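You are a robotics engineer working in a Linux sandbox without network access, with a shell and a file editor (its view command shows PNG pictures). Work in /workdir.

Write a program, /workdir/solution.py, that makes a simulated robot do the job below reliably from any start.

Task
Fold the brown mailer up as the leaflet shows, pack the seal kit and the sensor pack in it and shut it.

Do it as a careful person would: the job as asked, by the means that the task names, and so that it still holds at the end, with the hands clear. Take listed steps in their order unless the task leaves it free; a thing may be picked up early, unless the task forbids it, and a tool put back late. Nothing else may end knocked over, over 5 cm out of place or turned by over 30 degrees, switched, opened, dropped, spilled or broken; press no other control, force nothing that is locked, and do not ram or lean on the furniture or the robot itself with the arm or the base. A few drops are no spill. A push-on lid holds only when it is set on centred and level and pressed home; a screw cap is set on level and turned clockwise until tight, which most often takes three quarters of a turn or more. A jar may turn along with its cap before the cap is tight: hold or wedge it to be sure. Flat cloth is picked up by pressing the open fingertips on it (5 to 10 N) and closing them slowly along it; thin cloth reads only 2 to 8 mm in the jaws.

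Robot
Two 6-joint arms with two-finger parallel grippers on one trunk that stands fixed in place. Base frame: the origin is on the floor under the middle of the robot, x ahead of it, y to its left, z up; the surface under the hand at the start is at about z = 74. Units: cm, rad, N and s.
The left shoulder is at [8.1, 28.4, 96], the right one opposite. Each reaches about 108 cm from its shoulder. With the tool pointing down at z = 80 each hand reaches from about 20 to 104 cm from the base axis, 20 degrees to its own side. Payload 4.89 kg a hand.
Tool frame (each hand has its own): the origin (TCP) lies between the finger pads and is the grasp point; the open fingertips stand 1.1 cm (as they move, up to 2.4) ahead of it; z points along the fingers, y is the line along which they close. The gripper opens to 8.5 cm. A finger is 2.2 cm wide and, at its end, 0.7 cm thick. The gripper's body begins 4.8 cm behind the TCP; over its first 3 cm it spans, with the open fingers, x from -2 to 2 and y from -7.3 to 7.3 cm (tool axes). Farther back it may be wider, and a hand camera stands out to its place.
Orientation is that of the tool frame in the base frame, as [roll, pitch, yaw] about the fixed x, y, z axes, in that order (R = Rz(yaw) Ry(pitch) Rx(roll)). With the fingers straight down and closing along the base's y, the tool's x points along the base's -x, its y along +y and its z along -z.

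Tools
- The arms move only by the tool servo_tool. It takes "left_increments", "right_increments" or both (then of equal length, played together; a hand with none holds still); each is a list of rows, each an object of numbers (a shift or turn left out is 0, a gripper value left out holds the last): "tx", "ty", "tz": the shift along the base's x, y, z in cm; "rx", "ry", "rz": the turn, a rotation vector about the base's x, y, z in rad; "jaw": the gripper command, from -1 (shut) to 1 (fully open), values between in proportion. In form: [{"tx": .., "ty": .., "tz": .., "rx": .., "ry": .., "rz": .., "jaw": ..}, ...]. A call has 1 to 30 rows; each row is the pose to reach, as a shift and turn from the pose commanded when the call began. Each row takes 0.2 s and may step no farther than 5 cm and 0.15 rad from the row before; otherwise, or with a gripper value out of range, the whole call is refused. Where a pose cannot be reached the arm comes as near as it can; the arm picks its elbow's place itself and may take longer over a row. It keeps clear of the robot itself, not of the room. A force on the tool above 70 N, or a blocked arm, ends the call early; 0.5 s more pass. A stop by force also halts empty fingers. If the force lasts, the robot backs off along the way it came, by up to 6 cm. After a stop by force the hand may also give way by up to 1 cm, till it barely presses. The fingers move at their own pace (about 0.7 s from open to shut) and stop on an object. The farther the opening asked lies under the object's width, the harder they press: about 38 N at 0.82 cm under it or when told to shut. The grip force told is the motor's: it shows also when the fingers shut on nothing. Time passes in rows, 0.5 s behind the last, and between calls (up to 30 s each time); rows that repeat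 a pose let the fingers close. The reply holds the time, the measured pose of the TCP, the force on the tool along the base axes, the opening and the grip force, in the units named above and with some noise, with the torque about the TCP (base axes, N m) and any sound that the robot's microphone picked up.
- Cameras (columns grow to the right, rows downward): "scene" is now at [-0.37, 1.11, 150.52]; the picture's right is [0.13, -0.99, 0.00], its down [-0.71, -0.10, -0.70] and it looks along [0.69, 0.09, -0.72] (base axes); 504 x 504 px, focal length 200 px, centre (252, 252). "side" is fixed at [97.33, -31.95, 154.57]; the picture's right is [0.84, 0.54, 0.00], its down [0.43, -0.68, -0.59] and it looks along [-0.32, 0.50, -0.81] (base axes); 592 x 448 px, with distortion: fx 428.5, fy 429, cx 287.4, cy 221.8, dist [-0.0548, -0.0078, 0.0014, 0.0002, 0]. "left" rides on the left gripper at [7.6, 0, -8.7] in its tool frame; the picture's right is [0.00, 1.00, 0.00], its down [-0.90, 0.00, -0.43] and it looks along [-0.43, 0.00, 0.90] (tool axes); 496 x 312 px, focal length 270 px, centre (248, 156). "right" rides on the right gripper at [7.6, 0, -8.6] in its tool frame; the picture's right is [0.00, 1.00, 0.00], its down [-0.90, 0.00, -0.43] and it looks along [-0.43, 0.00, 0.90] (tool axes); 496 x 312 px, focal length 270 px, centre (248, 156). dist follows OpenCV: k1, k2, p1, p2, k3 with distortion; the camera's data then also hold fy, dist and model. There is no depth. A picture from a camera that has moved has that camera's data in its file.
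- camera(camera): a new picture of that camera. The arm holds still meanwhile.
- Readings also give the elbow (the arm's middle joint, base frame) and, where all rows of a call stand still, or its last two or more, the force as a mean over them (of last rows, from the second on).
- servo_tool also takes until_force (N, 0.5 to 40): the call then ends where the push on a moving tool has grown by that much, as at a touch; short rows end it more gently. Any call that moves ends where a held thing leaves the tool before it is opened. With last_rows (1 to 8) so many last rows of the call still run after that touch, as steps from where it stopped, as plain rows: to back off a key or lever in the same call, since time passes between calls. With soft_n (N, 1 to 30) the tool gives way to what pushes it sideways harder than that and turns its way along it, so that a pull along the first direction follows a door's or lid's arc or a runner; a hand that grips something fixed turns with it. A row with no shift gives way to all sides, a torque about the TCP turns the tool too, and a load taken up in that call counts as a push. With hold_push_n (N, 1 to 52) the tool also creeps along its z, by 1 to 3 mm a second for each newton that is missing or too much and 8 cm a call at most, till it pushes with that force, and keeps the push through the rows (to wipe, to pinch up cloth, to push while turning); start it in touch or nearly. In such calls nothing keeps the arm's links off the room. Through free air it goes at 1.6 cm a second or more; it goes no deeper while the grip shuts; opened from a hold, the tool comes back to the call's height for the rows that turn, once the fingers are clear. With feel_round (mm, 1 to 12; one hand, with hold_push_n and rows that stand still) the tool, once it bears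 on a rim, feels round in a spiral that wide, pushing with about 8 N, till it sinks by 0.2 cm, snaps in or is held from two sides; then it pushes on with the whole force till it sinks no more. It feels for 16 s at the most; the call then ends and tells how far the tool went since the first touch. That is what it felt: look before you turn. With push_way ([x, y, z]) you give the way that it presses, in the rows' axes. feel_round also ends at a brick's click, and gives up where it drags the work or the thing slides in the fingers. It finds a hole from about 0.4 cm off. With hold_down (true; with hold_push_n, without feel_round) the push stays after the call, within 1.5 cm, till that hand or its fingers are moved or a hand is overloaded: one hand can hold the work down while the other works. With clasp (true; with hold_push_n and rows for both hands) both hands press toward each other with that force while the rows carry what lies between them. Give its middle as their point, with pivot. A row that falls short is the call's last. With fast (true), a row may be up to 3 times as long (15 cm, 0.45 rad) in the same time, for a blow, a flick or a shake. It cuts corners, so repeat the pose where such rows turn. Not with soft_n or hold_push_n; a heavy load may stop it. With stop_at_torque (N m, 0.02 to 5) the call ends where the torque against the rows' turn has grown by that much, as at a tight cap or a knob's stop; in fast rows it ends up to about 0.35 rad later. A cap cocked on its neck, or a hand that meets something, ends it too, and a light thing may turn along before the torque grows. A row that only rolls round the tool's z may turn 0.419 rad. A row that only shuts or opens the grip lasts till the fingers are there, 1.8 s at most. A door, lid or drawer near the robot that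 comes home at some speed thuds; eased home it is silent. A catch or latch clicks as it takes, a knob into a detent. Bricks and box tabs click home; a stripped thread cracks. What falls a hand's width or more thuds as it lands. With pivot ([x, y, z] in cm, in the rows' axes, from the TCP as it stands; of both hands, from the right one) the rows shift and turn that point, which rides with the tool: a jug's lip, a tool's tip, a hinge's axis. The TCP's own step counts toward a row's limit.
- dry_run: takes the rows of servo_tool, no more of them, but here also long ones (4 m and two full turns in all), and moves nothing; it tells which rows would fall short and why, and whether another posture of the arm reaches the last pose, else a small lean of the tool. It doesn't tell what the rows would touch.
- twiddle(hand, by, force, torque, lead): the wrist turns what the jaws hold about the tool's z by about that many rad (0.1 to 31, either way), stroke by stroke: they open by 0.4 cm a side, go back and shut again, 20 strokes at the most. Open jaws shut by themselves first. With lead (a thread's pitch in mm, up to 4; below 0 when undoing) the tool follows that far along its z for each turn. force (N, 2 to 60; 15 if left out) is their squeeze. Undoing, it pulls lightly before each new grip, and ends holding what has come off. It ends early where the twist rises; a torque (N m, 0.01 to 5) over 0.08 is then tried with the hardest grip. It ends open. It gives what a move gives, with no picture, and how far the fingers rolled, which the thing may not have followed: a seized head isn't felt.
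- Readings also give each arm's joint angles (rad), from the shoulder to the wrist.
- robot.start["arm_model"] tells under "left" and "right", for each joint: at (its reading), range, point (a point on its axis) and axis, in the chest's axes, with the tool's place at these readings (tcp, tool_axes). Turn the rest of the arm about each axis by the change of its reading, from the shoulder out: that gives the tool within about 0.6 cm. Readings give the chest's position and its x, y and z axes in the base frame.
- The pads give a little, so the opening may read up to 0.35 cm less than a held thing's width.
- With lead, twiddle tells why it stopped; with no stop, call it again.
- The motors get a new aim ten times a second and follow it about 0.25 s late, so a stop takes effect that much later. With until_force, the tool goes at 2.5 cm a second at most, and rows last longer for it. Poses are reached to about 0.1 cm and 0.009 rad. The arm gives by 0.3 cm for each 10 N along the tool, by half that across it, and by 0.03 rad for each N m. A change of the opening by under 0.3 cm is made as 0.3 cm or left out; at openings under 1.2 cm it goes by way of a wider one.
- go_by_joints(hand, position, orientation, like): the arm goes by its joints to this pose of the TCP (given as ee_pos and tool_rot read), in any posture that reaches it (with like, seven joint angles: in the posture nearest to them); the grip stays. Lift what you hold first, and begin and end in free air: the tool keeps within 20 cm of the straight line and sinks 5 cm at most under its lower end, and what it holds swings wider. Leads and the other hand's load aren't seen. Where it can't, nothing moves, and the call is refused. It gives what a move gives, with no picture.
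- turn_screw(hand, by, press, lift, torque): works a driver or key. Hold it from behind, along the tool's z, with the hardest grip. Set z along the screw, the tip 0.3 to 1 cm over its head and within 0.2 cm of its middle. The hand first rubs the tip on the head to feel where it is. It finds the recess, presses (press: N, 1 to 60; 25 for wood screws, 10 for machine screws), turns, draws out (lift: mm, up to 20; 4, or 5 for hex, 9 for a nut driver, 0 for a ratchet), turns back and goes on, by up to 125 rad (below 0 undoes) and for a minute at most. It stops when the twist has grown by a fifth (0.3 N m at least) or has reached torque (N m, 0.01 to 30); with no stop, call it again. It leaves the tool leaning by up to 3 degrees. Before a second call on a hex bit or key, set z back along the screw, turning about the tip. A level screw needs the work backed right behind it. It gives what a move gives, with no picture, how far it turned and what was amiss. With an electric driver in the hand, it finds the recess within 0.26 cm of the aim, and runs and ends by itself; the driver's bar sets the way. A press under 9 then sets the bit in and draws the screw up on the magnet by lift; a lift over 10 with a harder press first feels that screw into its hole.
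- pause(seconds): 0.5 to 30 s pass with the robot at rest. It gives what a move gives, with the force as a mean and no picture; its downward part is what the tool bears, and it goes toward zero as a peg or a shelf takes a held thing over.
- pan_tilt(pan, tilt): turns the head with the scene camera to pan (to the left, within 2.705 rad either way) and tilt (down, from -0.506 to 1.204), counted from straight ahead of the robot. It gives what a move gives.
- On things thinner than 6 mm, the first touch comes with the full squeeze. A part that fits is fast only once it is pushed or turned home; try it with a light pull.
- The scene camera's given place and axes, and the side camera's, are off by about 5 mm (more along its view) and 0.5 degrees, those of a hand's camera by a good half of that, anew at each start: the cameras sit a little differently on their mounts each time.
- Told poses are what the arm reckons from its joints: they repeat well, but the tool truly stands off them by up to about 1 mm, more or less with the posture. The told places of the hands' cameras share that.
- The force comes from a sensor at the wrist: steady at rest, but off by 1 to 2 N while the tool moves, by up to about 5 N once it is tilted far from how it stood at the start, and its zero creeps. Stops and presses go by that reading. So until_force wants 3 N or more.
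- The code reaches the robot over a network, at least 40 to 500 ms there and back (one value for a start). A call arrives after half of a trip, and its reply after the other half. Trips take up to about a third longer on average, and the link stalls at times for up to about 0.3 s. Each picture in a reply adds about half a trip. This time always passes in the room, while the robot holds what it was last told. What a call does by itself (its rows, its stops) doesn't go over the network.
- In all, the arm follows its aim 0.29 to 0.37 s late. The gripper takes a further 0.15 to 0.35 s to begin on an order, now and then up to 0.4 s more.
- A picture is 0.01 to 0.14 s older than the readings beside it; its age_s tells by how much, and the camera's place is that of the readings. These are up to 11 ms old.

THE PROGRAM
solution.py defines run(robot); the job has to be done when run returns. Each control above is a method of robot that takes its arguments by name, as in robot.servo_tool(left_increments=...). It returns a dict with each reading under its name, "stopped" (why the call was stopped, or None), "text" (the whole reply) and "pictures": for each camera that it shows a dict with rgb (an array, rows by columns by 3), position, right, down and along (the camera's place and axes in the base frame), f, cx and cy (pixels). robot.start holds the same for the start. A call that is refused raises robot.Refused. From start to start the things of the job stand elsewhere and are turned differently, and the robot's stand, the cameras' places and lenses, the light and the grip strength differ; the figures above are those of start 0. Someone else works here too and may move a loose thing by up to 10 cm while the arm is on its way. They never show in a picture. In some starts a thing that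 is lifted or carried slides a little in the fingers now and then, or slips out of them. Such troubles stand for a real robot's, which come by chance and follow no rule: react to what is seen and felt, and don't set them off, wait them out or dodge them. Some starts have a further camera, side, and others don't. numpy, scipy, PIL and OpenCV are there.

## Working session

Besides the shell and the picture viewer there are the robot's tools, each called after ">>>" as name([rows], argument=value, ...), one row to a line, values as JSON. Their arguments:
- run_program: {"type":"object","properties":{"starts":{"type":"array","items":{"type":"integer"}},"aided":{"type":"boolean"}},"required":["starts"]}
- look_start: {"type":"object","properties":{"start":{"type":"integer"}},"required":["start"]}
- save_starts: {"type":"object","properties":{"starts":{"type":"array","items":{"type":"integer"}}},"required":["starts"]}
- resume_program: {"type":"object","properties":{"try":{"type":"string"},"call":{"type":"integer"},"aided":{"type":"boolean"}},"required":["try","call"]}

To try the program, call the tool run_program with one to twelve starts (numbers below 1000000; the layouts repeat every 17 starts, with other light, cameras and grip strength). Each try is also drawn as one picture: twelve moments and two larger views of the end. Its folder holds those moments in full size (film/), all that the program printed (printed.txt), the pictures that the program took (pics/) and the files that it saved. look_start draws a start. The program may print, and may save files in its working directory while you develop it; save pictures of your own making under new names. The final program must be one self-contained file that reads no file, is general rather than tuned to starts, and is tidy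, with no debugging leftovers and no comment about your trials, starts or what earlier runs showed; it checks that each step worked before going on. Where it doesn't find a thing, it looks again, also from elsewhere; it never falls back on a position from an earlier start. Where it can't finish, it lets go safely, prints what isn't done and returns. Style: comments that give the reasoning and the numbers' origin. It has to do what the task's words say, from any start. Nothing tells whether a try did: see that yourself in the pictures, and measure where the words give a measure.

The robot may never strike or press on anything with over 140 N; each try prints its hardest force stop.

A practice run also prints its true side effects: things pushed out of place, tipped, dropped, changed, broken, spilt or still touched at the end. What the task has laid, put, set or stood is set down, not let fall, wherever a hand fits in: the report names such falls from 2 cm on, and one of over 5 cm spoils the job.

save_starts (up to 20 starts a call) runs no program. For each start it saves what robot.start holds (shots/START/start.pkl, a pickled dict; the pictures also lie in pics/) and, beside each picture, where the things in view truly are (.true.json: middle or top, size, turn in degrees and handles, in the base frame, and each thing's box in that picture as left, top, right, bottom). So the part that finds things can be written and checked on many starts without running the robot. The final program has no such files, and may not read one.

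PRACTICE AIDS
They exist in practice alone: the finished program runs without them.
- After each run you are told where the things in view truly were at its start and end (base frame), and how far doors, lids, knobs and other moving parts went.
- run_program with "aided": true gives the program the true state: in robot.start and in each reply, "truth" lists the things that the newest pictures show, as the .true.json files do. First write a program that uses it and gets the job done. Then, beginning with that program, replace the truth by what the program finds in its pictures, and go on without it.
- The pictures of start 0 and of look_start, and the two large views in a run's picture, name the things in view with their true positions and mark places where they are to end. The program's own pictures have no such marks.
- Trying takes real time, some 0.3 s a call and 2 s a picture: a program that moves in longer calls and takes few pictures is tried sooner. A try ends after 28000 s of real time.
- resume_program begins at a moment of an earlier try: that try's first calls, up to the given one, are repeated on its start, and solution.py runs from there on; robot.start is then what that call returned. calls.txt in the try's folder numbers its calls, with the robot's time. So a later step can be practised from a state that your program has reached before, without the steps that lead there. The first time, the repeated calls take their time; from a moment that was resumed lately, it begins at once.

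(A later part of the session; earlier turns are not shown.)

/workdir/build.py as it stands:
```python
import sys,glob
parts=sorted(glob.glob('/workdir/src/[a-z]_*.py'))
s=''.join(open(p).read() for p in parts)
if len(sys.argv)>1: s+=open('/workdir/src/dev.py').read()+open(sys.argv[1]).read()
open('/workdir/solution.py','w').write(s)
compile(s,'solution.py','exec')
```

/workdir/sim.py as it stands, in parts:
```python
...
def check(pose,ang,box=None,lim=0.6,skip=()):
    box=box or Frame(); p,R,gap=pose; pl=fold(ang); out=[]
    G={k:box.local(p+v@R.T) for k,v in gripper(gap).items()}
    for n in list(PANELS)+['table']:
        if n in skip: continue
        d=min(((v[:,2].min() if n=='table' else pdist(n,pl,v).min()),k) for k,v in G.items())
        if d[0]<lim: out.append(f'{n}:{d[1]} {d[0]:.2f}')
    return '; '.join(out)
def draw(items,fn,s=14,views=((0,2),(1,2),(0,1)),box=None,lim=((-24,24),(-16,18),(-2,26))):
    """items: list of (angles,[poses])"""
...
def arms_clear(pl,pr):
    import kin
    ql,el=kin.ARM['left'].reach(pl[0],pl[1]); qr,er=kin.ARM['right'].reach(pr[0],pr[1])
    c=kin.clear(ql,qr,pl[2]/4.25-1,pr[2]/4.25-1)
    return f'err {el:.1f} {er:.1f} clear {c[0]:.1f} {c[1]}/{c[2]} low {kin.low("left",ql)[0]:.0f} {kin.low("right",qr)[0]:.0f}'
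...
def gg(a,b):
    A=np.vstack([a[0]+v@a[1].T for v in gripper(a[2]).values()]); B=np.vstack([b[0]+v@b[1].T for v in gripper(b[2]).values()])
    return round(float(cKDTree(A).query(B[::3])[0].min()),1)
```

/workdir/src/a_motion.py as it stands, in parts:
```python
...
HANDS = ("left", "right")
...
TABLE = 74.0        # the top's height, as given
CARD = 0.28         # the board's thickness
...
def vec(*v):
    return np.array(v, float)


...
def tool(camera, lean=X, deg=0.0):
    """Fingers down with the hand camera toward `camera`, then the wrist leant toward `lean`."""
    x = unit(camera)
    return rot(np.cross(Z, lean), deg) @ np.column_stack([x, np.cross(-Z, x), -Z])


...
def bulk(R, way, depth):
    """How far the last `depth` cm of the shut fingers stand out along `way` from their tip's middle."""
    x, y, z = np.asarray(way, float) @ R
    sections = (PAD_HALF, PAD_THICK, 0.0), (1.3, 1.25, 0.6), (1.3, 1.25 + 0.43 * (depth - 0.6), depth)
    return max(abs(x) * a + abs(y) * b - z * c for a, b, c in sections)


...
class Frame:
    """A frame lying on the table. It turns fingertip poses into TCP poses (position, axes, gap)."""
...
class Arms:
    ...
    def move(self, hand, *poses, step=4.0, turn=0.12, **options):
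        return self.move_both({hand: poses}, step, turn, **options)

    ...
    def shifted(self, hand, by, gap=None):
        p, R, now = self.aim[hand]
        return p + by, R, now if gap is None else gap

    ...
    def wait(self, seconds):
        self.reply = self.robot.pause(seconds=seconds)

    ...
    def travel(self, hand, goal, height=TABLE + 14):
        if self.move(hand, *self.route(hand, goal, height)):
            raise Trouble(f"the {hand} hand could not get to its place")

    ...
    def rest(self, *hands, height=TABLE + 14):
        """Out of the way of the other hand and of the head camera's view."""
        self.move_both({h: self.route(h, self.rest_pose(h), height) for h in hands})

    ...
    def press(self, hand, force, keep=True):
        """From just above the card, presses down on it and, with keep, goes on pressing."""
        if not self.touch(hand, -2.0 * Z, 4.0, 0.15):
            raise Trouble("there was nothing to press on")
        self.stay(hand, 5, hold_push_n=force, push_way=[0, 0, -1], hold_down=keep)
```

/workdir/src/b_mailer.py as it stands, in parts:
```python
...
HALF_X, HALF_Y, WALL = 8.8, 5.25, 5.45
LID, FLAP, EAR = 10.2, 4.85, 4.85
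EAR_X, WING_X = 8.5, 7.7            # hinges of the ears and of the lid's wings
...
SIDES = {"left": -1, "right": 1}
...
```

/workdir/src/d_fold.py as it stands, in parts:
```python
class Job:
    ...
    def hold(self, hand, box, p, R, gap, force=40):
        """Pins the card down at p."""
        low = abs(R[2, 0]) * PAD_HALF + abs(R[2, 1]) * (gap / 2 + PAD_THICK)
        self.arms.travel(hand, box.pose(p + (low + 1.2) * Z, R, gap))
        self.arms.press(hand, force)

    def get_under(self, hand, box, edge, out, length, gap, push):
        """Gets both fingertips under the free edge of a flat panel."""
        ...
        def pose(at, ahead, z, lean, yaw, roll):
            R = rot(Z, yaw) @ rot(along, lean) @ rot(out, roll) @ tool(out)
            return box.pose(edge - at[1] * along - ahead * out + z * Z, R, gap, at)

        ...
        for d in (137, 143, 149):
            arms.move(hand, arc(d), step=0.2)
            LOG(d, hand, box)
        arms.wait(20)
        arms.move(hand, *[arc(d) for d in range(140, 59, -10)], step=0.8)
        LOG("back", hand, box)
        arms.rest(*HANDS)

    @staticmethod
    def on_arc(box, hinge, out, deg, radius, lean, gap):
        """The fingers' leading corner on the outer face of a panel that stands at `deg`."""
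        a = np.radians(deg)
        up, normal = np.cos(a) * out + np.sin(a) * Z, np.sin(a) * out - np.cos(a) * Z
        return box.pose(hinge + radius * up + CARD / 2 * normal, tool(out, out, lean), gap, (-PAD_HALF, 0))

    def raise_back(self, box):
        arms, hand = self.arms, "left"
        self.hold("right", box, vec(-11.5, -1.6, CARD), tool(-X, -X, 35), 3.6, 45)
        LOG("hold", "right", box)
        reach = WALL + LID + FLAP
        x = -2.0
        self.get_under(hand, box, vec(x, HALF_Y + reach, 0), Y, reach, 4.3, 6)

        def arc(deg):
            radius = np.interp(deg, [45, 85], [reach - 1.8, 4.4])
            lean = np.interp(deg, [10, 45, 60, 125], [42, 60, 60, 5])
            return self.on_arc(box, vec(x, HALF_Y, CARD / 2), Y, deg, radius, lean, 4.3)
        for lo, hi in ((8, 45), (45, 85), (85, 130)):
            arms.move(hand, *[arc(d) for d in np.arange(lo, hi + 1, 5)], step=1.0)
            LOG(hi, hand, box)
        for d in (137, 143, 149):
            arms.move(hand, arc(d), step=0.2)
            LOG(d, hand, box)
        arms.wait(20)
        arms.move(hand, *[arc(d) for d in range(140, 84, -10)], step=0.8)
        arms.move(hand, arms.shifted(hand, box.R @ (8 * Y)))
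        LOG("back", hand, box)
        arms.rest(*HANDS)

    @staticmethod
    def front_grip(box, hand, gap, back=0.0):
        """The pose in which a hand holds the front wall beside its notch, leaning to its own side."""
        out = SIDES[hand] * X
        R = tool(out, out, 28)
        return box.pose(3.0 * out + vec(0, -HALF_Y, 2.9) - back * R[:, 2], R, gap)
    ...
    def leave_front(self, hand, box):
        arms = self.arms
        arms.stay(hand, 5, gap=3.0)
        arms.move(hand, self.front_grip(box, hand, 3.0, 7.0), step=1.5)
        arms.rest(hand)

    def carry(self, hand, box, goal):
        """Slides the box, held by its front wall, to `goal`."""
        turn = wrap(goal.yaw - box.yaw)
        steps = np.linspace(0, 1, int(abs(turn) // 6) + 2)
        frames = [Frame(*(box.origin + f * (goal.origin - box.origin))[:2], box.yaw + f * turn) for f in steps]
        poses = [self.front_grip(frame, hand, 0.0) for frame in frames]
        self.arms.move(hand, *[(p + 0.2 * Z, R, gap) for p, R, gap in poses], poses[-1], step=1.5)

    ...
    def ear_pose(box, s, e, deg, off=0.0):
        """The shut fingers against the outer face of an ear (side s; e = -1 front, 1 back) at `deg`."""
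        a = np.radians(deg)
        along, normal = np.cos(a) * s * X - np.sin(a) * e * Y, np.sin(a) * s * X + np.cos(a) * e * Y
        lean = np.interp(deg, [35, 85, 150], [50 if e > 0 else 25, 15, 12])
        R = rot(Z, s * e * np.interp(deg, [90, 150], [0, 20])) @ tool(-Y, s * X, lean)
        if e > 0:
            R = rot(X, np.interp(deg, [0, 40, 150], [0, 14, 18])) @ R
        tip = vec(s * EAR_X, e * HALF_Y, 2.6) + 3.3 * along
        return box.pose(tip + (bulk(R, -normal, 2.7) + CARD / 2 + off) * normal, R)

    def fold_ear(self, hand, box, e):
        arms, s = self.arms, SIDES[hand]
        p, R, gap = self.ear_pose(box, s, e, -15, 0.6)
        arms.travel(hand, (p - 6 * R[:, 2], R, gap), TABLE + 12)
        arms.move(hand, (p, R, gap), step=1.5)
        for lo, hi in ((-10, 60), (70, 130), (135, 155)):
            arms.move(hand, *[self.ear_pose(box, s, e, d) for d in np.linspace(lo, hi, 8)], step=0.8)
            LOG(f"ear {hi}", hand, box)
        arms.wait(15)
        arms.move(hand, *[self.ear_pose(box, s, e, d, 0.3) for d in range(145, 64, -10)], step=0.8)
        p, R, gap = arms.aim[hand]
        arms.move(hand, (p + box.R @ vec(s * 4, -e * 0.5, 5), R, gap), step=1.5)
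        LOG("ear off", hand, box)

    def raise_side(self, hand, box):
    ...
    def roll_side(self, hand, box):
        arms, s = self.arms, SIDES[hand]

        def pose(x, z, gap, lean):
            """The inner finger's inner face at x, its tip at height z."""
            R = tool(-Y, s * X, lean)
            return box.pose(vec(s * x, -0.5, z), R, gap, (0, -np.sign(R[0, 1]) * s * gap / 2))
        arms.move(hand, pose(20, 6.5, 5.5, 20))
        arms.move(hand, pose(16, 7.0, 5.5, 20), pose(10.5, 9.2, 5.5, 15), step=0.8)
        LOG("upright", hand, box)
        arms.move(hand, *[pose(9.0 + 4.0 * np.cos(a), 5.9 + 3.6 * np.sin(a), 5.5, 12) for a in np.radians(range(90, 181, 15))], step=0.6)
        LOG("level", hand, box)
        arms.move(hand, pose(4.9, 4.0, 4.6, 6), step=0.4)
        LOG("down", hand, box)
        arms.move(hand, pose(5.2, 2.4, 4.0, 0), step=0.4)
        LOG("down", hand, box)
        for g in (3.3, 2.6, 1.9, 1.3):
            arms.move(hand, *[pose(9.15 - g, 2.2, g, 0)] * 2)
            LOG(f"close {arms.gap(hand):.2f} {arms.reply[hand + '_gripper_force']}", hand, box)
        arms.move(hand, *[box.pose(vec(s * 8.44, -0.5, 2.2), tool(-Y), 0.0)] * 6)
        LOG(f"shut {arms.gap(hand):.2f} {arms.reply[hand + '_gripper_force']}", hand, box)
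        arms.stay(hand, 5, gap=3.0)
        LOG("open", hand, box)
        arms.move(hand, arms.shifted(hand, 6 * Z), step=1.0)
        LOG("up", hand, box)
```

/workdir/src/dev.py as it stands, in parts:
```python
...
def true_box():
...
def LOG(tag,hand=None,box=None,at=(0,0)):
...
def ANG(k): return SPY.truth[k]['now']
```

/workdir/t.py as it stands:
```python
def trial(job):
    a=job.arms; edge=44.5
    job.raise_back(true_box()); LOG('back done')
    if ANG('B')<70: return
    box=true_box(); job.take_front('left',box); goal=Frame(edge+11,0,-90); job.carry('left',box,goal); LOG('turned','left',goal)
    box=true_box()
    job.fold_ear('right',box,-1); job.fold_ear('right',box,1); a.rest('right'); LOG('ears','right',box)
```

```bash
cd /workdir && cat > /tmp/e.py <<'E'
from sim import *
box=Frame(61.5,-4,0)
for x,y,g,l in ((-11.5,-1.6,3.6,35),(-13,-1.6,3.6,35),(-13.2,-1.2,3.6,40),(-13.2,-1.6,4.6,40)):
  R=tool(-X,-X,l); H=box.pose(vec(x,y,CARD+1.1*np.sin(np.radians(l))),R,g)
  print(x,y,g,l,[check(H,{'front':86,'back':b,'lid':10,'left front ear':-8},box,0.9,('left outer','table','left rim','left inner')) for b in (110,125,143)])
for bx in (61.5,80):
 box=Frame(bx,-4,0); H=box.pose(vec(-13.2,-1.6,CARD+.7),tool(-X,-X,40),3.6)
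 for x in (-2,0):
  for d,r,l,ang in ((8,18.7,42,{}),(90,18.7,42,{}),(125,18.7,30,{}),(42,4.4,47,{'back':52,'lid':10}),(60,4.4,47,{'back':60,'lid':10}),(100,4.4,25,{'back':100,'lid':10}),(145,4.4,10,{'back':142,'lid':10})):
    P=Job.on_arc(box,vec(x,HALF_Y,.14),Y,d,r,l,4.3); print(bx,x,d,check(P,ang,box,1.5) if ang and bx<70 else '',gg(P,H),arms_clear(P,H))
E
python3 /tmp/e.py
```

```text
-11.5 -1.6 3.6 35 ['left front ear:fing- 0.11', 'left front ear:fing- 0.11; left back ear:fing+ 0.25', 'left front ear:fing- 0.11; left back ear:fing+ -0.11; left wing:spr- 0.06']
-13 -1.6 3.6 35 ['left front ear:fing- 0.51', 'left front ear:fing- 0.51; left back ear:fing+ 0.80', 'left front ear:fing- 0.51; left back ear:fing+ 0.17']
-13.2 -1.2 3.6 40 ['', 'left back ear:fing+ 0.61', 'left back ear:fing+ 0.00']
-13.2 -1.6 4.6 40 ['left front ear:fing- 0.30', 'left front ear:fing- 0.30; left back ear:fing+ 0.52', 'left front ear:fing- 0.30; left back ear:fing+ -0.10']
61.5 -2 8  23.1 err 0.0 0.0 clear 23.4 fb/kn low 4 3
61.5 -2 90  14.5 err 0.0 0.0 clear 14.4 fb/box low 16 3
61.5 -2 125  11.0 err 0.0 0.0 clear 10.8 kb/box low 16 3
61.5 -2 42 back:fing+ 0.66; lid:box 0.32; flap:box 0.66; table:pad+ 1.37 10.4 err 0.0 0.0 clear 11.2 fb/fa low 3 3
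61.5 -2 60 back:fing+ -0.02; lid:fing+ 0.16; flap:box 1.35 9.9 err 0.0 0.0 clear 10.5 fb/fa low 4 3
61.5 -2 100 back:pad+ 0.00; lid:fing+ 0.42 8.4 err 0.0 0.0 clear 9.0 fb/fa low 10 3
61.5 -2 145 back:pad+ -0.10; lid:fing+ 0.64 7.1 err 0.0 0.0 clear 7.6 fb/fa low 10 3
61.5 0 8  24.0 err 0.0 0.0 clear 24.5 fb/kn low 4 3
61.5 0 90  16.1 err 0.0 0.0 clear 15.9 fb/box low 16 3
61.5 0 125  12.8 err 0.0 0.0 clear 12.5 kb/box low 16 3
61.5 0 42 back:fing+ 0.66; lid:box 0.32; flap:box 0.66; table:pad+ 1.37 11.9 err 0.0 0.0 clear 12.6 fb/fa low 3 3
61.5 0 60 back:fing+ -0.02; lid:fing+ 0.16; flap:box 1.35 11.4 err 0.0 0.0 clear 12.1 fb/fa low 4 3
61.5 0 100 back:pad+ 0.00; lid:fing+ 0.42 10.2 err 0.0 0.0 clear 10.7 fb/fa low 10 3
61.5 0 145 back:pad+ -0.10; lid:fing+ 0.64 8.9 err 0.0 0.0 clear 9.3 kb/fa low 10 3
80 -2 8  23.1 err 0.0 0.0 clear 23.4 fb/kn low 4 3
80 -2 90  14.5 err 0.0 0.0 clear 14.4 fb/box low 16 3
80 -2 125  11.0 err 0.0 0.0 clear 10.8 kb/box low 16 3
80 -2 42  10.4 err 0.0 0.0 clear 11.2 fb/fa low 3 3
80 -2 60  9.9 err 0.0 0.0 clear 10.5 fb/fa low 4 3
80 -2 100  8.4 err 0.0 0.0 clear 9.0 fb/fa low 10 3
80 -2 145  7.1 err 0.0 0.0 clear 7.6 fb/fa low 10 3
80 0 8  24.0 err 0.0 0.0 clear 24.5 fb/kn low 4 3
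80 0 90  16.1 err 0.0 0.0 clear 15.9 fb/box low 16 3
80 0 125  12.8 err 0.0 0.0 clear 12.5 kb/box low 16 3
80 0 42  11.9 err 0.0 0.0 clear 12.6 fb/fa low 3 3
80 0 60  11.4 err 0.0 0.0 clear 12.1 fb/fa low 4 3
80 0 100  10.2 err 0.0 0.0 clear 10.7 fb/fa low 10 3
80 0 145  8.9 err 0.0 0.0 clear 9.3 kb/fa low 10 3
```

```bash
cd /workdir && python3 - <<'E'
p='src/d_fold.py'; s=open(p).read()
old=s[s.index("    def raise_back"):s.index("    @staticmethod\n    def front_grip")]
new='''    def raise_back(self, box):
        arms, hand = self.arms, "left"
        self.hold("right", box, vec(-14.9, -1.0, CARD), tool(-X, -X, 35), 5.0, 40)
        LOG("hold", "right", box)
        reach = WALL + LID + FLAP
        self.get_under(hand, box, vec(0, HALF_Y + reach, 0), Y, reach, 4.3, 6)

        def arc(deg, radius):
            return self.on_arc(box, vec(0, HALF_Y, CARD / 2), Y, deg, radius, np.interp(deg, [60, 130], [47, 15]), 4.3)
        arms.move(hand, *[arc(d, reach - 1.8) for d in range(10, 126, 5)], step=1.8)
        LOG("125", hand, box)
        arms.wait(5)
        arms.move(hand, *[arc(d, reach - 1.8) for d in range(115, 39, -5)], step=2.0)
        LOG("off", hand, box)
        arms.move(hand, arc(25, 12), arc(38, 4.6), step=1.5)
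        LOG("in", hand, box)
        for lo, hi in ((45, 85), (90, 130)):
            arms.move(hand, *[arc(d, 4.3) for d in np.arange(lo, hi + 1, 5)], step=1.0)
            LOG(hi, hand, box)
        for d in (137, 143, 149):
            arms.move(hand, arc(d, 4.3), step=0.2)
            LOG(d, hand, box)
        arms.wait(20)
        arms.move(hand, *[arc(d, 4.3) for d in range(140, 74, -10)], step=0.8)
        arms.move(hand, arms.shifted(hand, box.R @ (8 * Y)))
        LOG("back", hand, box)
        arms.rest(*HANDS, height=TABLE + 20)

'''
s=s.replace(old,new)
open(p,'w').write(s)
E
python3 build.py t.py
```

```text
(no output)
```

>>> resume_program(try="017_start3", call=42, aided=true)

```text
start 3: the program ran to its end; ended at 324 s after 46 calls; force stops 0; side effects: spares box front is still touched; picture: runs/019_start3/film.png
truly, at the start (base frame, cm): brown mailer middle [62.1, -1.8, 74.1], turned -99.0 degrees; seal kit middle [66.8, 29.9, 74.8], turned -10.0 degrees; brown mailer inside top [62.5, -1.9, 74.3], turned -99.0 degrees; sensor pack middle [63.5, -27.0, 74.8], turned -110.0 degrees; brown mailer right inner wall middle [59.4, -19.3, 74.1], turned to 0.0 degrees (shut 90.0, open 0.0); brown mailer right wall top middle [59.9, -16.3, 74.1], turned to 0.0 degrees (shut 90.0, open 0.0); brown mailer right front ear middle [52.7, -11.3, 74.1], turned to -0.0 degrees (shut 90.0, open 0.0); brown mailer right outer wall middle [60.3, -13.3, 74.1], turned to -0.0 degrees (shut 90.0, open 0.0); brown mailer left inner wall middle [64.8, 15.7, 74.1], turned to 0.0 degrees (shut 90.0, open 0.0); brown mailer left wall top middle [64.3, 12.7, 74.1], turned to 0.0 degrees (shut 90.0, open 0.0); brown mailer right back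 ear middle [68.2, -13.7, 74.1], turned to 0.0 degrees (shut 90.0, open 0.0); brown mailer left front ear middle [56.0, 10.0, 74.1], turned to -0.0 degrees (shut 90.0, open 0.0); brown mailer left outer wall middle [63.8, 9.7, 74.1], turned to -0.0 degrees (shut 90.0, open 0.0); brown mailer front wall middle [54.2, -0.6, 74.1], turned to 0.0 degrees (shut 90.0, open 0.0); brown mailer right lid wing middle [76.4, -13.8, 74.1], turned to 0.0 degrees (shut 90.0, open 0.0); brown mailer left back ear middle [71.5, 7.6, 74.1], turned to 0.0 degrees (shut 90.0, open 0.0)
truly, at the end (base frame, cm): brown mailer middle [55.4, 0.0, 74.3], turned -90.0 degrees; seal kit middle [66.8, 29.9, 74.8], turned -10.0 degrees; brown mailer inside top [55.8, 0.0, 74.5], turned -90.0 degrees; sensor pack middle [65.7, -29.5, 74.8], turned -140.0 degrees; brown mailer front wall middle [50.1, 0.0, 77.0], turned to 90.0 degrees (shut 90.0, open 0.0); brown mailer left front ear middle [49.8, 10.8, 76.7], turned to -8.4 degrees (shut 90.0, open 0.0); brown mailer left outer wall middle [55.3, 11.6, 74.2], turned to 1.1 degrees (shut 90.0, open 0.0); brown mailer back wall middle [61.1, 0.0, 77.0], turned to 80.6 degrees (shut 90.0, open 0.0); brown mailer left wall top middle [55.3, 14.6, 74.2], turned to -0.4 degrees (shut 90.0, open 0.0); brown mailer right front ear middle [52.4, -8.5, 77.1], turned to 89.5 degrees (shut 90.0, open 0.0); brown mailer left back ear middle [61.3, 10.8, 76.6], turned to -7.8 degrees (shut 90.0, open 0.0); brown mailer lid middle [62.2, 0.2, 84.8], turned to 1.3 degrees (shut 90.0, open 0.0); brown mailer left lid wing middle [62.2, 9.9, 84.7], turned to 0.0 degrees (shut 90.0, open 0.0); brown mailer left inner wall middle [55.3, 17.7, 74.2], turned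 to 0.5 degrees (shut 90.0, open 0.0); brown mailer right back ear middle [58.8, -8.6, 77.4], turned to 86.8 degrees (shut 90.0, open 0.0); brown mailer right lid wing middle [60.4, -8.3, 85.3], turned to 68.6 degrees (shut 90.0, open 0.0)
truly, parts that move: brown mailer right inner wall turns from 90 (shut) to 0 (open) degrees: 0 at the start, 0 to 2.8 on the way, 1.2 at the end; brown mailer right wall top turns from 90 (shut) to 0 (open) degrees: 0 at the start, 0 to 4.4 on the way, 1.3 at the end; brown mailer right front ear turns from 90 (shut) to 0 (open) degrees: -0 at the start, -8.4 to 150 on the way, 89.5 at the end; brown mailer right outer wall turns from 90 (shut) to 0 (open) degrees: -0 at the start, -9.4 to 0.2 on the way, -1.9 at the end; brown mailer left inner wall turns from 90 (shut) to 0 (open) degrees: 0 at the start, 0 to 0.6 on the way, 0.5 at the end; brown mailer left wall top turns from 90 (shut) to 0 (open) degrees: 0 at the start, -0.6 to 0 on the way, -0.4 at the end; brown mailer right back ear turns from 90 (shut) to 0 (open) degrees: 0 at the start, -19.3 to 145.3 on the way, 86.8 at the end; brown mailer left front ear turns from 90 (shut) to 0 (open) degrees: -0 at the start, -8.4 to -0 on the way, -8.4 at the end
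 ] F[-0.6 -0.4  0. ] M[0. 0.] 0 F86 lfe-8 rfe-8?
7 push 0.00 2.7 l[-2.86 25.84  0.08] F[-0.1  3.2  0.8] M[0. 0.] 0 F86 lfe-8 rfe-8?
8 push 0.11 0.5 l[-2.85 25.83  0.11] F[0.2 5.7 0.3] M[0. 0.] 0 F86 lfe-8 rfe-8?
9 lift l[-2.8  25.74  1.09] F[ 0.7  6.2 -0.3] M[ 0.  -0.1] 0 F86 B2 Lid2 lfe-8 rfe-8?
10 second l[ 2.89 25.72  0.17] F[-0.6  4.5 -0.6] M[ 0.  -0.1] 0 F86 Lid2 lfe-8 rfe-8?
11 ramp l[ 2.86 24.45  1.78] F[1.1 0.4 0.3] M[ 0.  -0.2] -1 F86 B5 Lid4 lfe-8 rfe-8?
12 125 l[ 0.02 -4.28 15.19] F[-0.3 -1.3  1. ] M[ 0.  -0.2] -1 F86 B118 Lid10 T3 lfe-8 rfe-8
14 off l[ 0.04 20.46 11.17] F[ 0.3 -1.2  0.7] M[ 0.  -0.2] -1 F86 B65 T2 lfe-8 rfe-8?
15 in l[0.06 9.72 1.99] F[ 1.3 -0.8  0.2] M[ 0.  -0.2] -1 F86 B65 T2 lfe-8 rfe-8?
16 85 l[0.08 6.68 3.69] F[-0.4  0.6 -0.9] M[ 0.  -0.2] -1 F86 B84 T2 lfe-8 rfe-8?
17 130 l[0.04 3.74 3.23] F[1.4 2.2 1.5] M[ 0.  -0.2] -1 F86 B129 T2? lfe-8 rfe-8?
18 137 l[0.07 3.4  2.96] F[1.1 4.2 1.7] M[ 0.  -0.2] -1 F86 B135 T2? lfe-8 rfe-8?
19 143 l[0.08 3.18 2.75] F[-1.4  7.1  5.6] M[ 0.  -0.2] -1 F86 B139 T2? lfe-8 lbe-4 rfe-8? rbe-4
20 149 l[0.07 2.92 2.47] F[-2.7  6.9  7.5] M[ 0.  -0.2] -1 F86 B144 T2? lfe-8 lbe-15 rfe-8? rbe-15
23 back l[ 0.05 15.    3.61] F[ 1.  -0.4  0.5] M[ 0.  -0.3] -1 F86 B86 lfe-8 lbe-8 rfe-8? rbe-8
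24 ht; 25 back done M[61.9, -4.6, 74.2] -6.0 F86 B86 lfe-8 lbe-8 rfe-8 rbe-8?
28 took 0.28 l[-2.96 -5.23  2.93] F[-0.7 -1.4  0.8] M[-0.1 -0. ] -0 F90 B84 lfe-8 lbe-8 rfe-8 rbe-8?
29 turned l[-3.03 -5.27  3.  ] F[ 1.4  0.5 -0.2] M[-0.  -0.1] 0 F89 B82 lfe-8 lbe-8 rfe-8 rbe-8?
32 ear 60 r[11.61 -3.31  2.69] F[ 0.3 -2.3  1.5] M[-0.1  0. ] 1 F89 B82 lfe-8 lbe-8 rfe49 rbe-8
33 ear 130 r[ 7.96 -1.43  2.64] F[ 1.2 -1.5  0.9] M[0. 0.] -0 F89 B82 lfe-8 lbe-8? rfe118 rbe-8
34 ear 155 r[ 6.18 -2.46  2.64] F[ 1.2 -0.7  0.4] M[0. 0.] -0 F89 B82 lfe-8 lbe-8? rfe150 rbe-8
37 ear off r[15.74 -2.7   7.63] F[-0.2 -0.7  0.6] M[0. 0.] -0 F89 B82 lfe-8 lbe-8 rfe90 rbe-8
40 ear 60 r[11.91  3.4   3.03] F[16.4  6.3  5.7] M[-0.1 -0.3] -1 tilt2 F91 B111 Lid-2 rG2 lfe-8 lbe-8? lO2 rfe90 rbe27 rO-9 rW4 rI3
41 ear 130 r[7.66 1.64 2.67] F[ 2.7 -0.6  1.8] M[-0.1  0. ] 1 tilt1 F90 B89 rG92 lfe-8 lbe-8? rfe90 rbe119 rO-2
42 ear 155 r[6.06 2.65 2.69] F[ 1.4 -1.8  3. ] M[-0.1  0.1] 1 tilt1 F90 B81 rG119 lfe-8 lbe-8? rfe90 rbe145 rO-2
45 ear off r[15.56  2.46  7.63] F[ 0.2 -1.4  1.7] M[0. 0.] -0 tilt1 F90 B81 rG69 lfe-8 lbe-8 rfe90 rbe87 rO-2
46 ears r[33.97 -3.61 27.66] F[-0.6 -1.3 -0.6] M[0. 0.] -0 tilt1 F90 B81 rG69 lfe-8 lbe-8 rfe90 rbe87 rO-2?
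```

```bash
cd /workdir && cat > /tmp/e.py <<'E'
from sim import *
box=Frame(55,0,-90)
p,R,g=Job.ear_pose(box,1,1,-15,0.6)
for k in (6,4,2,0): print(k,check((p-k*R[:,2],R,g),{'front':90,'back':82,'right back ear':-8},box,1.5))
for d,B,e in ((-10,82,-8),(0,86,0),(10,88,8),(20,90,15),(30,90,22),(40,92,30),(50,92,40),(60,92,50),(60,111,27)):
    print(d,B,e,check(Job.ear_pose(box,1,1,d),{'front':90,'back':B,'right back ear':e},box,1.5,('table','right outer','right rim')))
draw([({'front':90,'back':B,'right back ear':e,'right front ear':90},[Job.ear_pose(box,1,1,d)]) for d,B,e in ((20,90,15),(60,111,27))],'my/a.png',box=box,lim=((0,30),(-14,12),(-1,24)),s=18)
E
python3 /tmp/e.py
```

```text
6 
4 
2 right back ear:fing- 1.03
0 right back ear:fing- 1.03; right wing:link+ 1.22
-10 82 -8 right back ear:fing- -0.03; right wing:link+ 1.07
0 86 0 right back ear:fing- -0.14; right wing:link+ 1.48
10 88 8 right back ear:fing+ -0.13
20 90 15 right back ear:fing+ -0.12
30 90 22 right back ear:pad+ -0.14
40 92 30 right back ear:fing+ -0.14
50 92 40 right back ear:pad+ -0.13
60 92 50 right back ear:fing+ -0.14
60 111 27 right back ear:pad- -0.14; right wing:link+ -0.14
```

View /workdir/my/a.png

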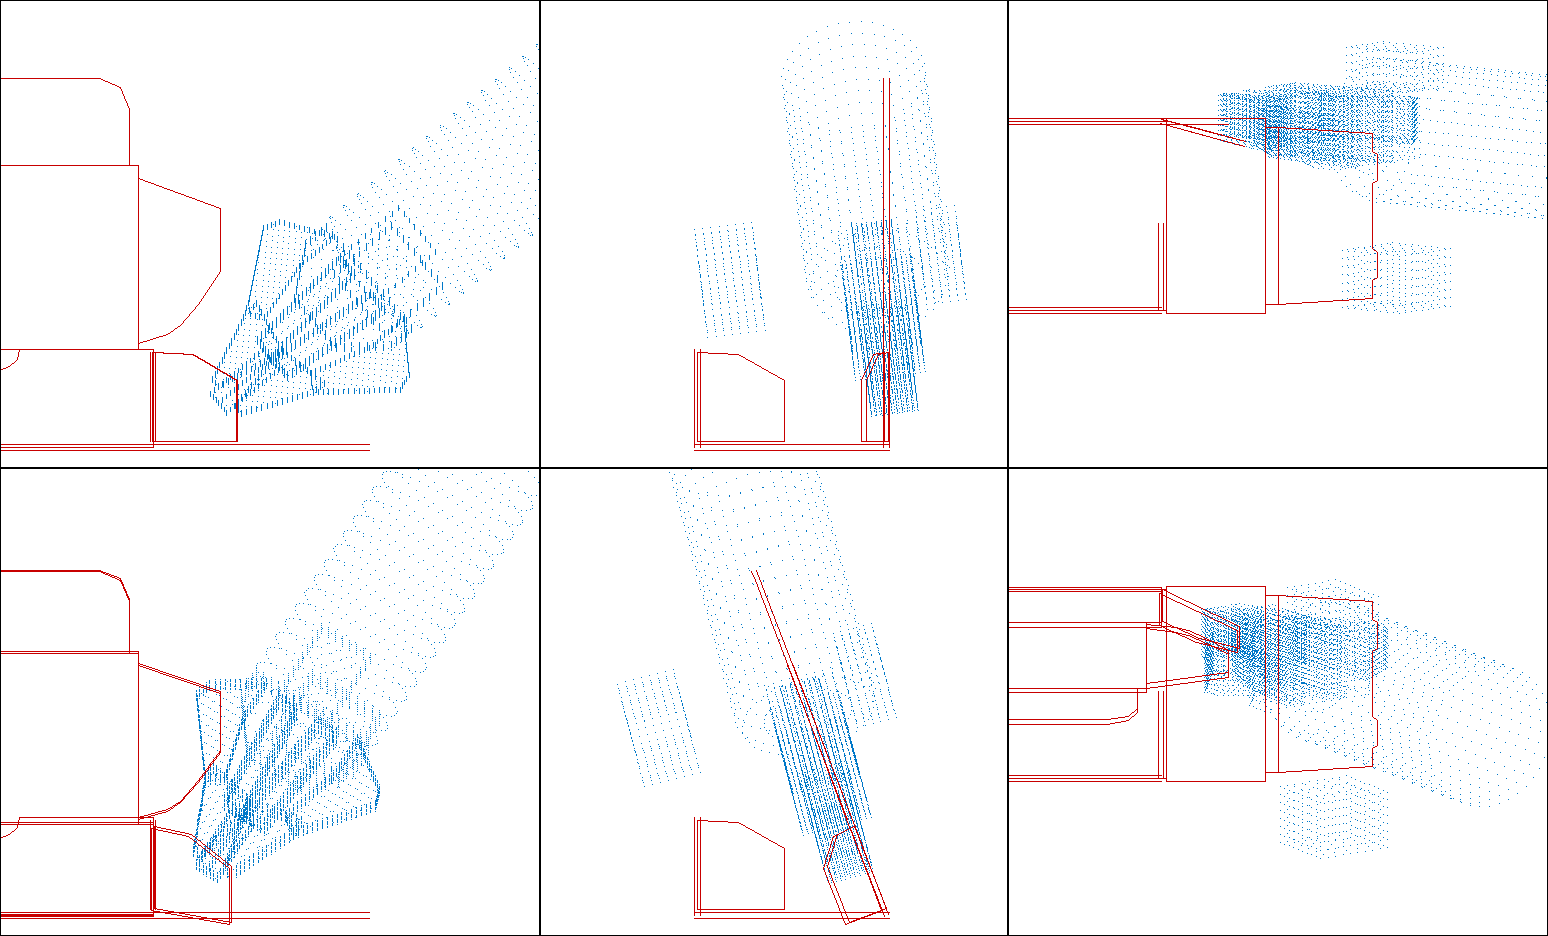

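```bash
cd /workdir && python3 - <<'E'
p='src/d_fold.py'; s=open(p).read()
s=s.replace("lean = np.interp(deg, [35, 85, 150], [50 if e > 0 else 25, 15, 12])","lean = np.interp(deg, [60, 100, 150], [55 if e > 0 else 25, 20, 12])")
s=s.replace("np.interp(deg, [0, 40, 150], [0, 14, 18])","np.interp(deg, [30, 80, 150], [0, 14, 18])")
s=s.replace("tip = vec(s * EAR_X, e * HALF_Y, 2.6) + 3.3 * along\n        return box.pose(tip + (bulk(R, -normal, 2.7)","tip = vec(s * EAR_X, e * HALF_Y, 2.4) + 3.3 * along\n        return box.pose(tip + (bulk(R, -normal, 2.7)")
s=s.replace("(135, 155)):","(135, 160)):")
s=s.replace('''    def carry(self''','''    def hold_inside(self, hand, box):
        out = SIDES[hand] * X
        R = tool(out, out, 18)
        p, R, gap = box.pose(3.0 * out + vec(0, -0.75, 1.6), R, 2.0)
        self.arms.travel(hand, (p - 7 * R[:, 2] - box.R @ (0.3 * Y), R, gap), TABLE + 12)
        self.arms.move(hand, (p, R, gap), step=1.0)
        self.arms.press(hand, 35)
        LOG("inside", hand, box)

    def leave_inside(self, hand, box):
        p, R, gap = self.arms.aim[hand]
        self.arms.move(hand, (p - 8 * R[:, 2] - box.R @ (0.3 * Y), R, gap), step=1.0)
        self.arms.rest(hand)

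    def carry(self''')
open(p,'w').write(s)
E
cat > /tmp/e.py <<'E'
from sim import *
box=Frame(55,0,-90)
out=-X; H=box.pose(3.0 * out + vec(0, -0.75, .62), tool(out,out,18), 2.0)
print(check(H,{'front':88,'back':88,'left front ear':95,'left back ear':95,'left outer':90,'left rim':90,'left inner':90},box,1))
for d in (-15,0,30,60,80,100,130,160):
    P=Job.ear_pose(box,1,1,d); Q=Job.ear_pose(box,1,-1,d)
    print(d,check(P,{'front':90,'back':90,'right back ear':d},box,1.2,('table','right outer','right rim')),gg(P,H),arms_clear(H,P),gg(Q,H),arms_clear(H,Q))
for x,z,g,l in ((5,5.9,5.5,12),(5.2,2.4,4,0),(7.9,2.2,1,0)):
    R=tool(-Y,X,l); P=box.pose(vec(x,-.5,z),R,g,(0,-np.sign(R[0,1])*g/2)); print(gg(P,H),arms_clear(H,P))
E
python3 /tmp/e.py
cat > t.py <<'E'
def trial(job):
    a=job.arms
    box=true_box(); job.leave_front('left',box); LOG('left','left',box)
    box=true_box(); job.hold_inside('left',box)
    job.fold_ear('right',box,-1); job.fold_ear('right',box,1); a.rest('right'); LOG('ears','right',box)
    if ANG('rbe')<75 or ANG('rfe')<75: return
    box=true_box(); job.raise_side('right',box)
    if ANG('rO')<30: return
    job.roll_side('right',box)
    a.rest('right'); job.leave_inside('left',box); LOG('end','right',box)
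E
python3 build.py t.py
```

```text
base:pad+ 0.00; front:link- 0.10; lid:link+ 0.06; left wing:link+ 0.81; table:pad+ 0.28
-15 right back ear:fing- 0.37 13.9 err 0.0 0.0 clear 15.0 fa/fa low 7 5 11.9 err 0.0 0.0 clear 12.0 box/kn low 7 9
0 right back ear:fing+ 0.00 14.0 err 0.0 0.0 clear 15.0 fa/fa low 7 5 12.0 err 0.0 0.0 clear 11.9 box/kn low 7 9
30 right back ear:fing+ 0.00 13.8 err 0.0 0.0 clear 14.7 fa/fa low 7 5 12.1 err 0.0 0.0 clear 11.8 box/kn low 7 9
60 right back ear:fing+ 0.00 12.7 err 0.0 0.0 clear 13.4 fa/fa low 7 5 11.2 err 0.0 0.0 clear 10.6 box/kn low 7 9
80 right back ear:fing+ -0.00 11.5 err 0.0 0.0 clear 11.3 box/kn low 7 7 9.7 err 0.0 0.0 clear 8.9 box/kn low 7 9
100 right back ear:fing+ 0.01; right wing:box 1.11 8.1 err 0.0 0.0 clear 7.3 box/kn low 7 9 8.3 err 0.0 0.0 clear 7.5 box/kn low 7 9
130 right back ear:fing+ 0.00; right wing:box 0.80 5.5 err 0.0 0.0 clear 5.0 box/kn low 7 9 5.8 err 0.0 0.0 clear 5.2 box/kn low 7 9
160 back:fing- 0.68; lid:box -0.11; flap:box 0.76; right back ear:fing- -0.00; right wing:box -0.11 3.3 err 0.0 0.0 clear 2.8 box/kn low 7 9 3.3 err 0.0 0.0 clear 2.8 box/kn low 7 10
4.7 err 0.0 0.0 clear 3.9 box/kn low 7 12
2.6 err 0.0 0.0 clear 1.6 box/kn low 7 10
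4.1 err 0.0 0.0 clear 3.1 box/kn low 7 10
```

```bash
cd /workdir && sed -i 's/R = tool(out, out, 18)/R = tool(out, out, 23)/; s/box.pose(3.0 \* out + vec(0, -0.75, 1.6), R, 2.0)/box.pose(2.9 * out + vec(0, -0.75, 1.7), R, 2.0)/' src/d_fold.py && sed -i 's/3.0 \* out + vec(0, -0.75, .62), tool(out,out,18)/2.9*out+vec(0,-.75,.71),tool(out,out,23)/' /tmp/e.py && python3 /tmp/e.py | sed -n '1p;9,12p' && python3 build.py t.py
```

```text
base:pad+ 0.00; front:link- -0.04; lid:link+ 0.05; left wing:link+ 0.32; left rim:spr+ 0.83; left inner:spr- 0.76; table:pad+ 0.28
160 back:fing- 0.68; lid:box -0.11; flap:box 0.76; right back ear:fing- -0.00; right wing:box -0.11 4.2 err 0.0 0.0 clear 3.7 box/kn low 7 9 4.2 err 0.0 0.0 clear 3.7 box/kn low 7 10
5.6 err 0.0 0.0 clear 4.8 box/kn low 7 12
3.4 err 0.0 0.0 clear 2.5 box/kn low 7 10
5.0 err 0.0 0.0 clear 4.0 box/kn low 7 10
```

>>> resume_program(try="019_start3", call=71, aided=true)

```text
start 3: the program ran to its end; ended at 432 s after 56 calls; force stops 0; side effects: none; picture: runs/020_start3/film.png
truly, at the start (base frame, cm): brown mailer middle [62.1, -1.8, 74.1], turned -99.0 degrees; seal kit middle [66.8, 29.9, 74.8], turned -10.0 degrees; brown mailer inside top [62.5, -1.9, 74.3], turned -99.0 degrees; sensor pack middle [63.5, -27.0, 74.8], turned -110.0 degrees; brown mailer right inner wall middle [59.4, -19.3, 74.1], turned to 0.0 degrees (shut 90.0, open 0.0); brown mailer right wall top middle [59.9, -16.3, 74.1], turned to 0.0 degrees (shut 90.0, open 0.0); brown mailer right front ear middle [52.7, -11.3, 74.1], turned to -0.0 degrees (shut 90.0, open 0.0); brown mailer right outer wall middle [60.3, -13.3, 74.1], turned to -0.0 degrees (shut 90.0, open 0.0); brown mailer left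 inner wall middle [64.8, 15.7, 74.1], turned to 0.0 degrees (shut 90.0, open 0.0); brown mailer left wall top middle [64.3, 12.7, 74.1], turned to 0.0 degrees (shut 90.0, open 0.0); brown mailer right back ear middle [68.2, -13.7, 74.1], turned to 0.0 degrees (shut 90.0, open 0.0); brown mailer left front ear middle [56.0, 10.0, 74.1], turned to -0.0 degrees (shut 90.0, open 0.0); brown mailer left outer wall middle [63.8, 9.7, 74.1], turned to -0.0 degrees (shut 90.0, open 0.0); brown mailer front wall middle [54.2, -0.6, 74.1], turned to 0.0 degrees (shut 90.0, open 0.0); brown mailer right lid wing middle [76.4, -13.8, 74.1], turned to 0.0 degrees (shut 90.0, open 0.0); brown mailer left back ear middle [71.5, 7.6, 74.1], turned to 0.0 degrees (shut 90.0, open 0.0)
truly, at the end (base frame, cm): brown mailer middle [55.4, 0.3, 74.1], turned -90.0 degrees; seal kit middle [66.8, 29.9, 74.8], turned -10.0 degrees; brown mailer inside top [55.8, 0.3, 74.3], turned -90.0 degrees; sensor pack middle [65.7, -29.5, 74.8], turned -140.0 degrees; brown mailer left lid wing middle [62.4, 10.0, 84.7], turned to 0.0 degrees (shut 90.0, open 0.0); brown mailer right lid wing middle [62.5, -9.4, 84.7], turned to 0.0 degrees (shut 90.0, open 0.0); brown mailer right wall top middle [55.4, -11.8, 78.9], turned to 35.7 degrees (shut 90.0, open 0.0); brown mailer left inner wall middle [55.4, 18.0, 74.2], turned to 0.5 degrees (shut 90.0, open 0.0); brown mailer right inner wall middle [55.4, -9.3, 80.2], turned to 69.4 degrees (shut 90.0, open 0.0); brown mailer left wall top middle [55.4, 15.0, 74.2], turned to -0.5 degrees (shut 90.0, open 0.0); brown mailer left front ear middle [49.4, 11.1, 76.7], turned to -8.3 degrees (shut 90.0, open 0.0); brown mailer right outer wall middle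 [55.4, -10.2, 76.4], turned to 53.2 degrees (shut 90.0, open 0.0); brown mailer left back ear middle [61.4, 11.1, 76.7], turned to -7.8 degrees (shut 90.0, open 0.0); brown mailer right front ear middle [52.0, -8.3, 77.1], turned to 86.9 degrees (shut 90.0, open 0.0); brown mailer left outer wall middle [55.4, 11.9, 74.2], turned to 0.2 degrees (shut 90.0, open 0.0); brown mailer tuck flap middle [63.6, 0.3, 92.0], turned to 1.4 degrees (shut 90.0, open 0.0)
truly, parts that move: brown mailer right inner wall turns from 90 (shut) to 0 (open) degrees: 0 at the start, 0 to 119.8 on the way, 69.4 at the end; brown mailer right wall top turns from 90 (shut) to 0 (open) degrees: 0 at the start, 0 to 70.7 on the way, 35.7 at the end; brown mailer right front ear turns from 90 (shut) to 0 (open) degrees: -0 at the start, -8.4 to 151.5 on the way, 86.9 at the end; brown mailer right outer wall turns from 90 (shut) to 0 (open) degrees: -0 at the start, -0 to 93.3 on the way, 53.2 at the end; brown mailer left inner wall turns from 90 (shut) to 0 (open) degrees: 0 at the start, 0 to 0.6 on the way, 0.5 at the end; brown mailer left wall top turns from 90 (shut) to 0 (open) degrees: 0 at the start, -0.6 to 0 on the way, -0.5 at the end; brown mailer right back ear turns from 90 (shut) to 0 (open) degrees: 0 at the start, -19.3 to 150.1 on the way, 86.9 at the end; brown mailer left front ear turns from 90 (shut) to 0 (open) degrees: -0 at the start, -8.4 to -0 on the way, -8.3 at the end
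34.03 -3.81 27.66] F[-0.9 -1.2 -0.3] M[0. 0.] -0 F79 B78 lfe-8 lbe-8 rfe91 rbe90
26 table r[21.34  2.76  0.04] F[-0.5 -1.1 -0.2] M[0. 0.] -0 F79 B78 lfe-8 lbe-8 rfe91 rbe90?
28 push 0.00 4.3 r[20.62  2.87  0.02] F[ 0.9 -1.   2.4] M[0. 0.] -0 F79 B78 lfe-8 lbe-8 rfe91 rbe90?
29 push 0.17 0.4 r[20.6   2.88  0.02] F[ 5.1 -2.5  2.9] M[0. 0.] -0 F79 B78 lfe-8 lbe-8 rfe91 rbe90?
30 lift r[20.53  2.87  0.99] F[ 4.7 -1.   0. ] M[0. 0.] -0 F79 B78 lfe-8 lbe-8 rfe91 rbe90? rO3 rW2 rI2
31 second r[20.53 -2.77  0.14] F[ 5.2 -0.3  0. ] M[0. 0.] -0 F79 B78 lfe-8 lbe-8 rfe91 rbe90? rO2 rW2 rI2
32 ramp r[19.22 -2.81  1.65] F[ 0.7 -1.7  1.2] M[0. 0.] -0 F79 B78 lfe-8 lbe-8 rfe91 rbe90? rO8 rW6 rI5
33 side 50 r[16.12 -0.02  6.56] F[ 1.2 -0.6  0.7] M[0.  0.1] -0 F79 B78 lfe-8 lbe-8 rfe91 rbe90 rO43 rW8 rI7
34 side 80 r[11.48  0.04  8.88] F[ 1.1 -1.   0.8] M[0.  0.1] -0 F79 B78 lfe-8 lbe-8 rfe91 rbe90 rO75 rW7 rI6
35 side 100 r[8.14 0.03 8.89] F[ 2.5 -1.   1.6] M[0.  0.1] -0 F79 B78 lfe-8 lbe-8 rfe102 rbe100 rO92 rW11 rI9
38 side off r[20.88  0.03  5.74] F[-0.3 -0.8  1.1] M[0.  0.1] -0 F79 B78 lfe-8 lbe-8 rfe91 rbe90? rO51
40 upright r[13.21 -0.42  8.45] F[ 0.7 -0.6 -0.3] M[0.  0.1] -0 F79 B78 lfe-8 lbe-8 rfe91 rbe90 rO85 rW3 rI2
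41 level r[ 7.77 -0.45  5.43] F[ 0.6 -0.   3.7] M[0.  0.1] -0 F79 B78 lfe-8 lbe-8 rfe108 rbe106 rO93 rW71 rI15
42 down r[ 7.17 -0.48  3.89] F[-1.   0.4  3.7] M[0.  0.1] -0 F79 B78 lfe-8 lbe-8 rfe105 rbe104 rO93 rW66 rI52
43 down r[ 7.21 -0.45  2.45] F[-1.8 -1.9  1.9] M[0.  0.1] -0 F79 B78 lfe-8 lbe-8 rfe97 rbe97 rO91 rW66 rI74
44 close 3.36 0.3 r[ 7.5  -0.48  2.28] F[-1.8 -0.4  0.8] M[0.  0.1] -0 F79 B78 lfe-8 lbe-8 rfe89 rbe89 rO88 rW67 rI81
45 close 2.60 0.9 r[ 7.82 -0.52  2.18] F[-3.3 -1.4 -0.5] M[0.  0.1] -0 F79 B79 lfe-8 lbe-8 rfe89 rbe89 rO88 rW65 rI92
46 close 1.96 2.1 r[ 8.09 -0.48  2.18] F[-5.2 -2.3 -0.7] M[0.  0.1] -0 F79 B79 lfe-8 lbe-8 rfe89 rbe89 rO89 rW63 rI101
47 ht; 48 ht; 49 close 1.36 1.3 r[ 8.48 -0.46  2.21] F[-3.8 -0.4 -1.3] M[0.  0.1] -0 F80 B80 lfe-8 lbe-8 rfe90 rbe90 rO90 rW59 rI116
50 shut 0.92 38.4 r[ 8.5  -0.47  2.2 ] F[ 0.6  0.3 -0.2] M[0.  0.1] -0 F80 B80 lfe-8 lbe-8 rfe90 rbe90 rO90 rW60 rI120
51 open r[ 8.43 -0.53  2.32] F[-1.  -1.6  0.2] M[0.  0.1] -0 F80 B80 lfe-8 lbe-8 rfe89 rbe89 rO89 rW54 rI107
52 up r[ 8.52 -0.54  8.27] F[-0.6 -0.8 -0.3] M[0.  0.1] -0 F80 B80 lfe-8 lbe-8 rfe87 rbe87 rO53 rW36 rI70
54 ht; 56 end r[33.98 -3.47 27.68] F[-0.8 -0.9  0.4] M[-0.3  0. ] -0 F80? B80? lfe-8 lbe-8 rfe87 rbe87? rO53 rW36 rI69
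```

```bash
cd /workdir && head -14 runs/020_start3/printed.txt
```

```text
3 left l[-33.93  -3.29  27.69] F[ 0.3  0.2 -0.1] M[0. 0.] -0 F86? B82? lfe-8 lbe-8 rfe-8 rbe-8
7 inside l[-2.88 -0.71  0.68] F[-0.2 -6.8 34.5] M[0. 0.] -0 F85 B82 lfe-8 lbe-8 rfe-8 rbe-8
10 ear 60 r[11.49 -3.29  2.5 ] F[ 0.6 -2.6  1.8] M[0. 0.] -0 F86 B82 lfe-8 lbe-8 rfe55 rbe-8
11 ear 130 r[ 7.94 -1.45  2.47] F[ 1.5 -1.3  0.6] M[0. 0.] -0 F86 B82 lfe-8 lbe-8 rfe115 rbe-8
12 ear 160 r[ 5.92 -2.83  2.42] F[-0.1 -0.3  0.7] M[0. 0.] -0 F80 B82 lfe-8 lbe-8 rfe152 rbe-8
15 ear off r[15.54 -2.61  7.48] F[-0.8 -1.7  0.5] M[0. 0.] -0 F79 B82 lfe-8 lbe-8 rfe91 rbe-8?
18 ear 60 r[11.13  2.84  2.48] F[ 0.6 -0.3  2.1] M[0. 0.] -0 F79 B86 lfe-8 lbe-8 rfe91 rbe59
19 ear 130 r[7.65 1.61 2.5 ] F[ 0.7 -0.7  1.1] M[0. 0.] -0 F79 B85 lfe-8 lbe-8 rfe91 rbe120
20 ear 160 r[5.88 2.81 2.5 ] F[ 0.5 -1.6  2. ] M[0. 0.] -0 F79 B78 lfe-8 lbe-8 rfe91 rbe150
23 ear off r[15.15  2.21  7.43] F[-0.  -1.1  1.9] M[0. 0.] -0 F79 B78 lfe-8 lbe-8 rfe91 rbe90
24 ears r[34.03 -3.81 27.66] F[-0.9 -1.2 -0.3] M[0. 0.] -0 F79 B78 lfe-8 lbe-8 rfe91 rbe90
26 table r[21.34  2.76  0.04] F[-0.5 -1.1 -0.2] M[0. 0.] -0 F79 B78 lfe-8 lbe-8 rfe91 rbe90?
28 push 0.00 4.3 r[20.62  2.87  0.02] F[ 0.9 -1.   2.4] M[0. 0.] -0 F79 B78 lfe-8 lbe-8 rfe91 rbe90?
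29 push 0.17 0.4 r[20.6   2.88  0.02] F[ 5.1 -2.5  2.9] M[0. 0.] -0 F79 B78 lfe-8 lbe-8 rfe91 rbe90?
```

```bash
cd /workdir && python3 - <<'E'
p='src/d_fold.py'; s=open(p).read()
old=s[s.index('        arms.move(hand, pose(20, 6.5, 5.5, 20))'):s.index('        arms.move(hand, *[box.pose(vec(s * 8.44')]
new='''        arms.move(hand, pose(20, 6.5, 5.5, 20))
        arms.move(hand, pose(16, 7.0, 5.5, 20), pose(10.5, 8.2, 5.5, 15), step=0.8)
        LOG("upright", hand, box)
        arms.move(hand, pose(8.8, 8.0, 5.5, 10), pose(7.4, 7.0, 5.5, 5), pose(7.2, 5.8, 5.5, 5), step=0.4)
        LOG("level", hand, box)
        for z in (5.5, 5.2, 4.9):
            arms.move(hand, *[pose(7.2, z, 5.5, 5)] * 3)
            LOG("crease", hand, box)
        arms.wait(10)
        LOG("creased", hand, box)
        arms.move(hand, pose(5.6, 4.2, 4.4, 5), pose(5.2, 3.2, 4.0, 0), step=0.3)
        LOG("down", hand, box)
        for g, z in ((3.3, 2.6), (2.6, 2.1), (1.9, 1.6), (1.3, 1.2)):
            arms.move(hand, *[pose(9.1 - g, z, g, 0)] * 2, step=0.2)
            LOG(f"close {arms.gap(hand):.2f} {arms.reply[hand + '_gripper_force']}", hand, box)
'''
s=s.replace(old,new).replace("vec(s * 8.44, -0.5, 2.2)","vec(s * 8.44, -0.5, 0.9)")
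open(p,'w').write(s)
E
cat > t.py <<'E'
def trial(job):
    a=job.arms
    box=true_box()
    job.roll_side('right',box)
    LOG('end','right',box)
E
python3 build.py t.py
```

```text
(no output)
```

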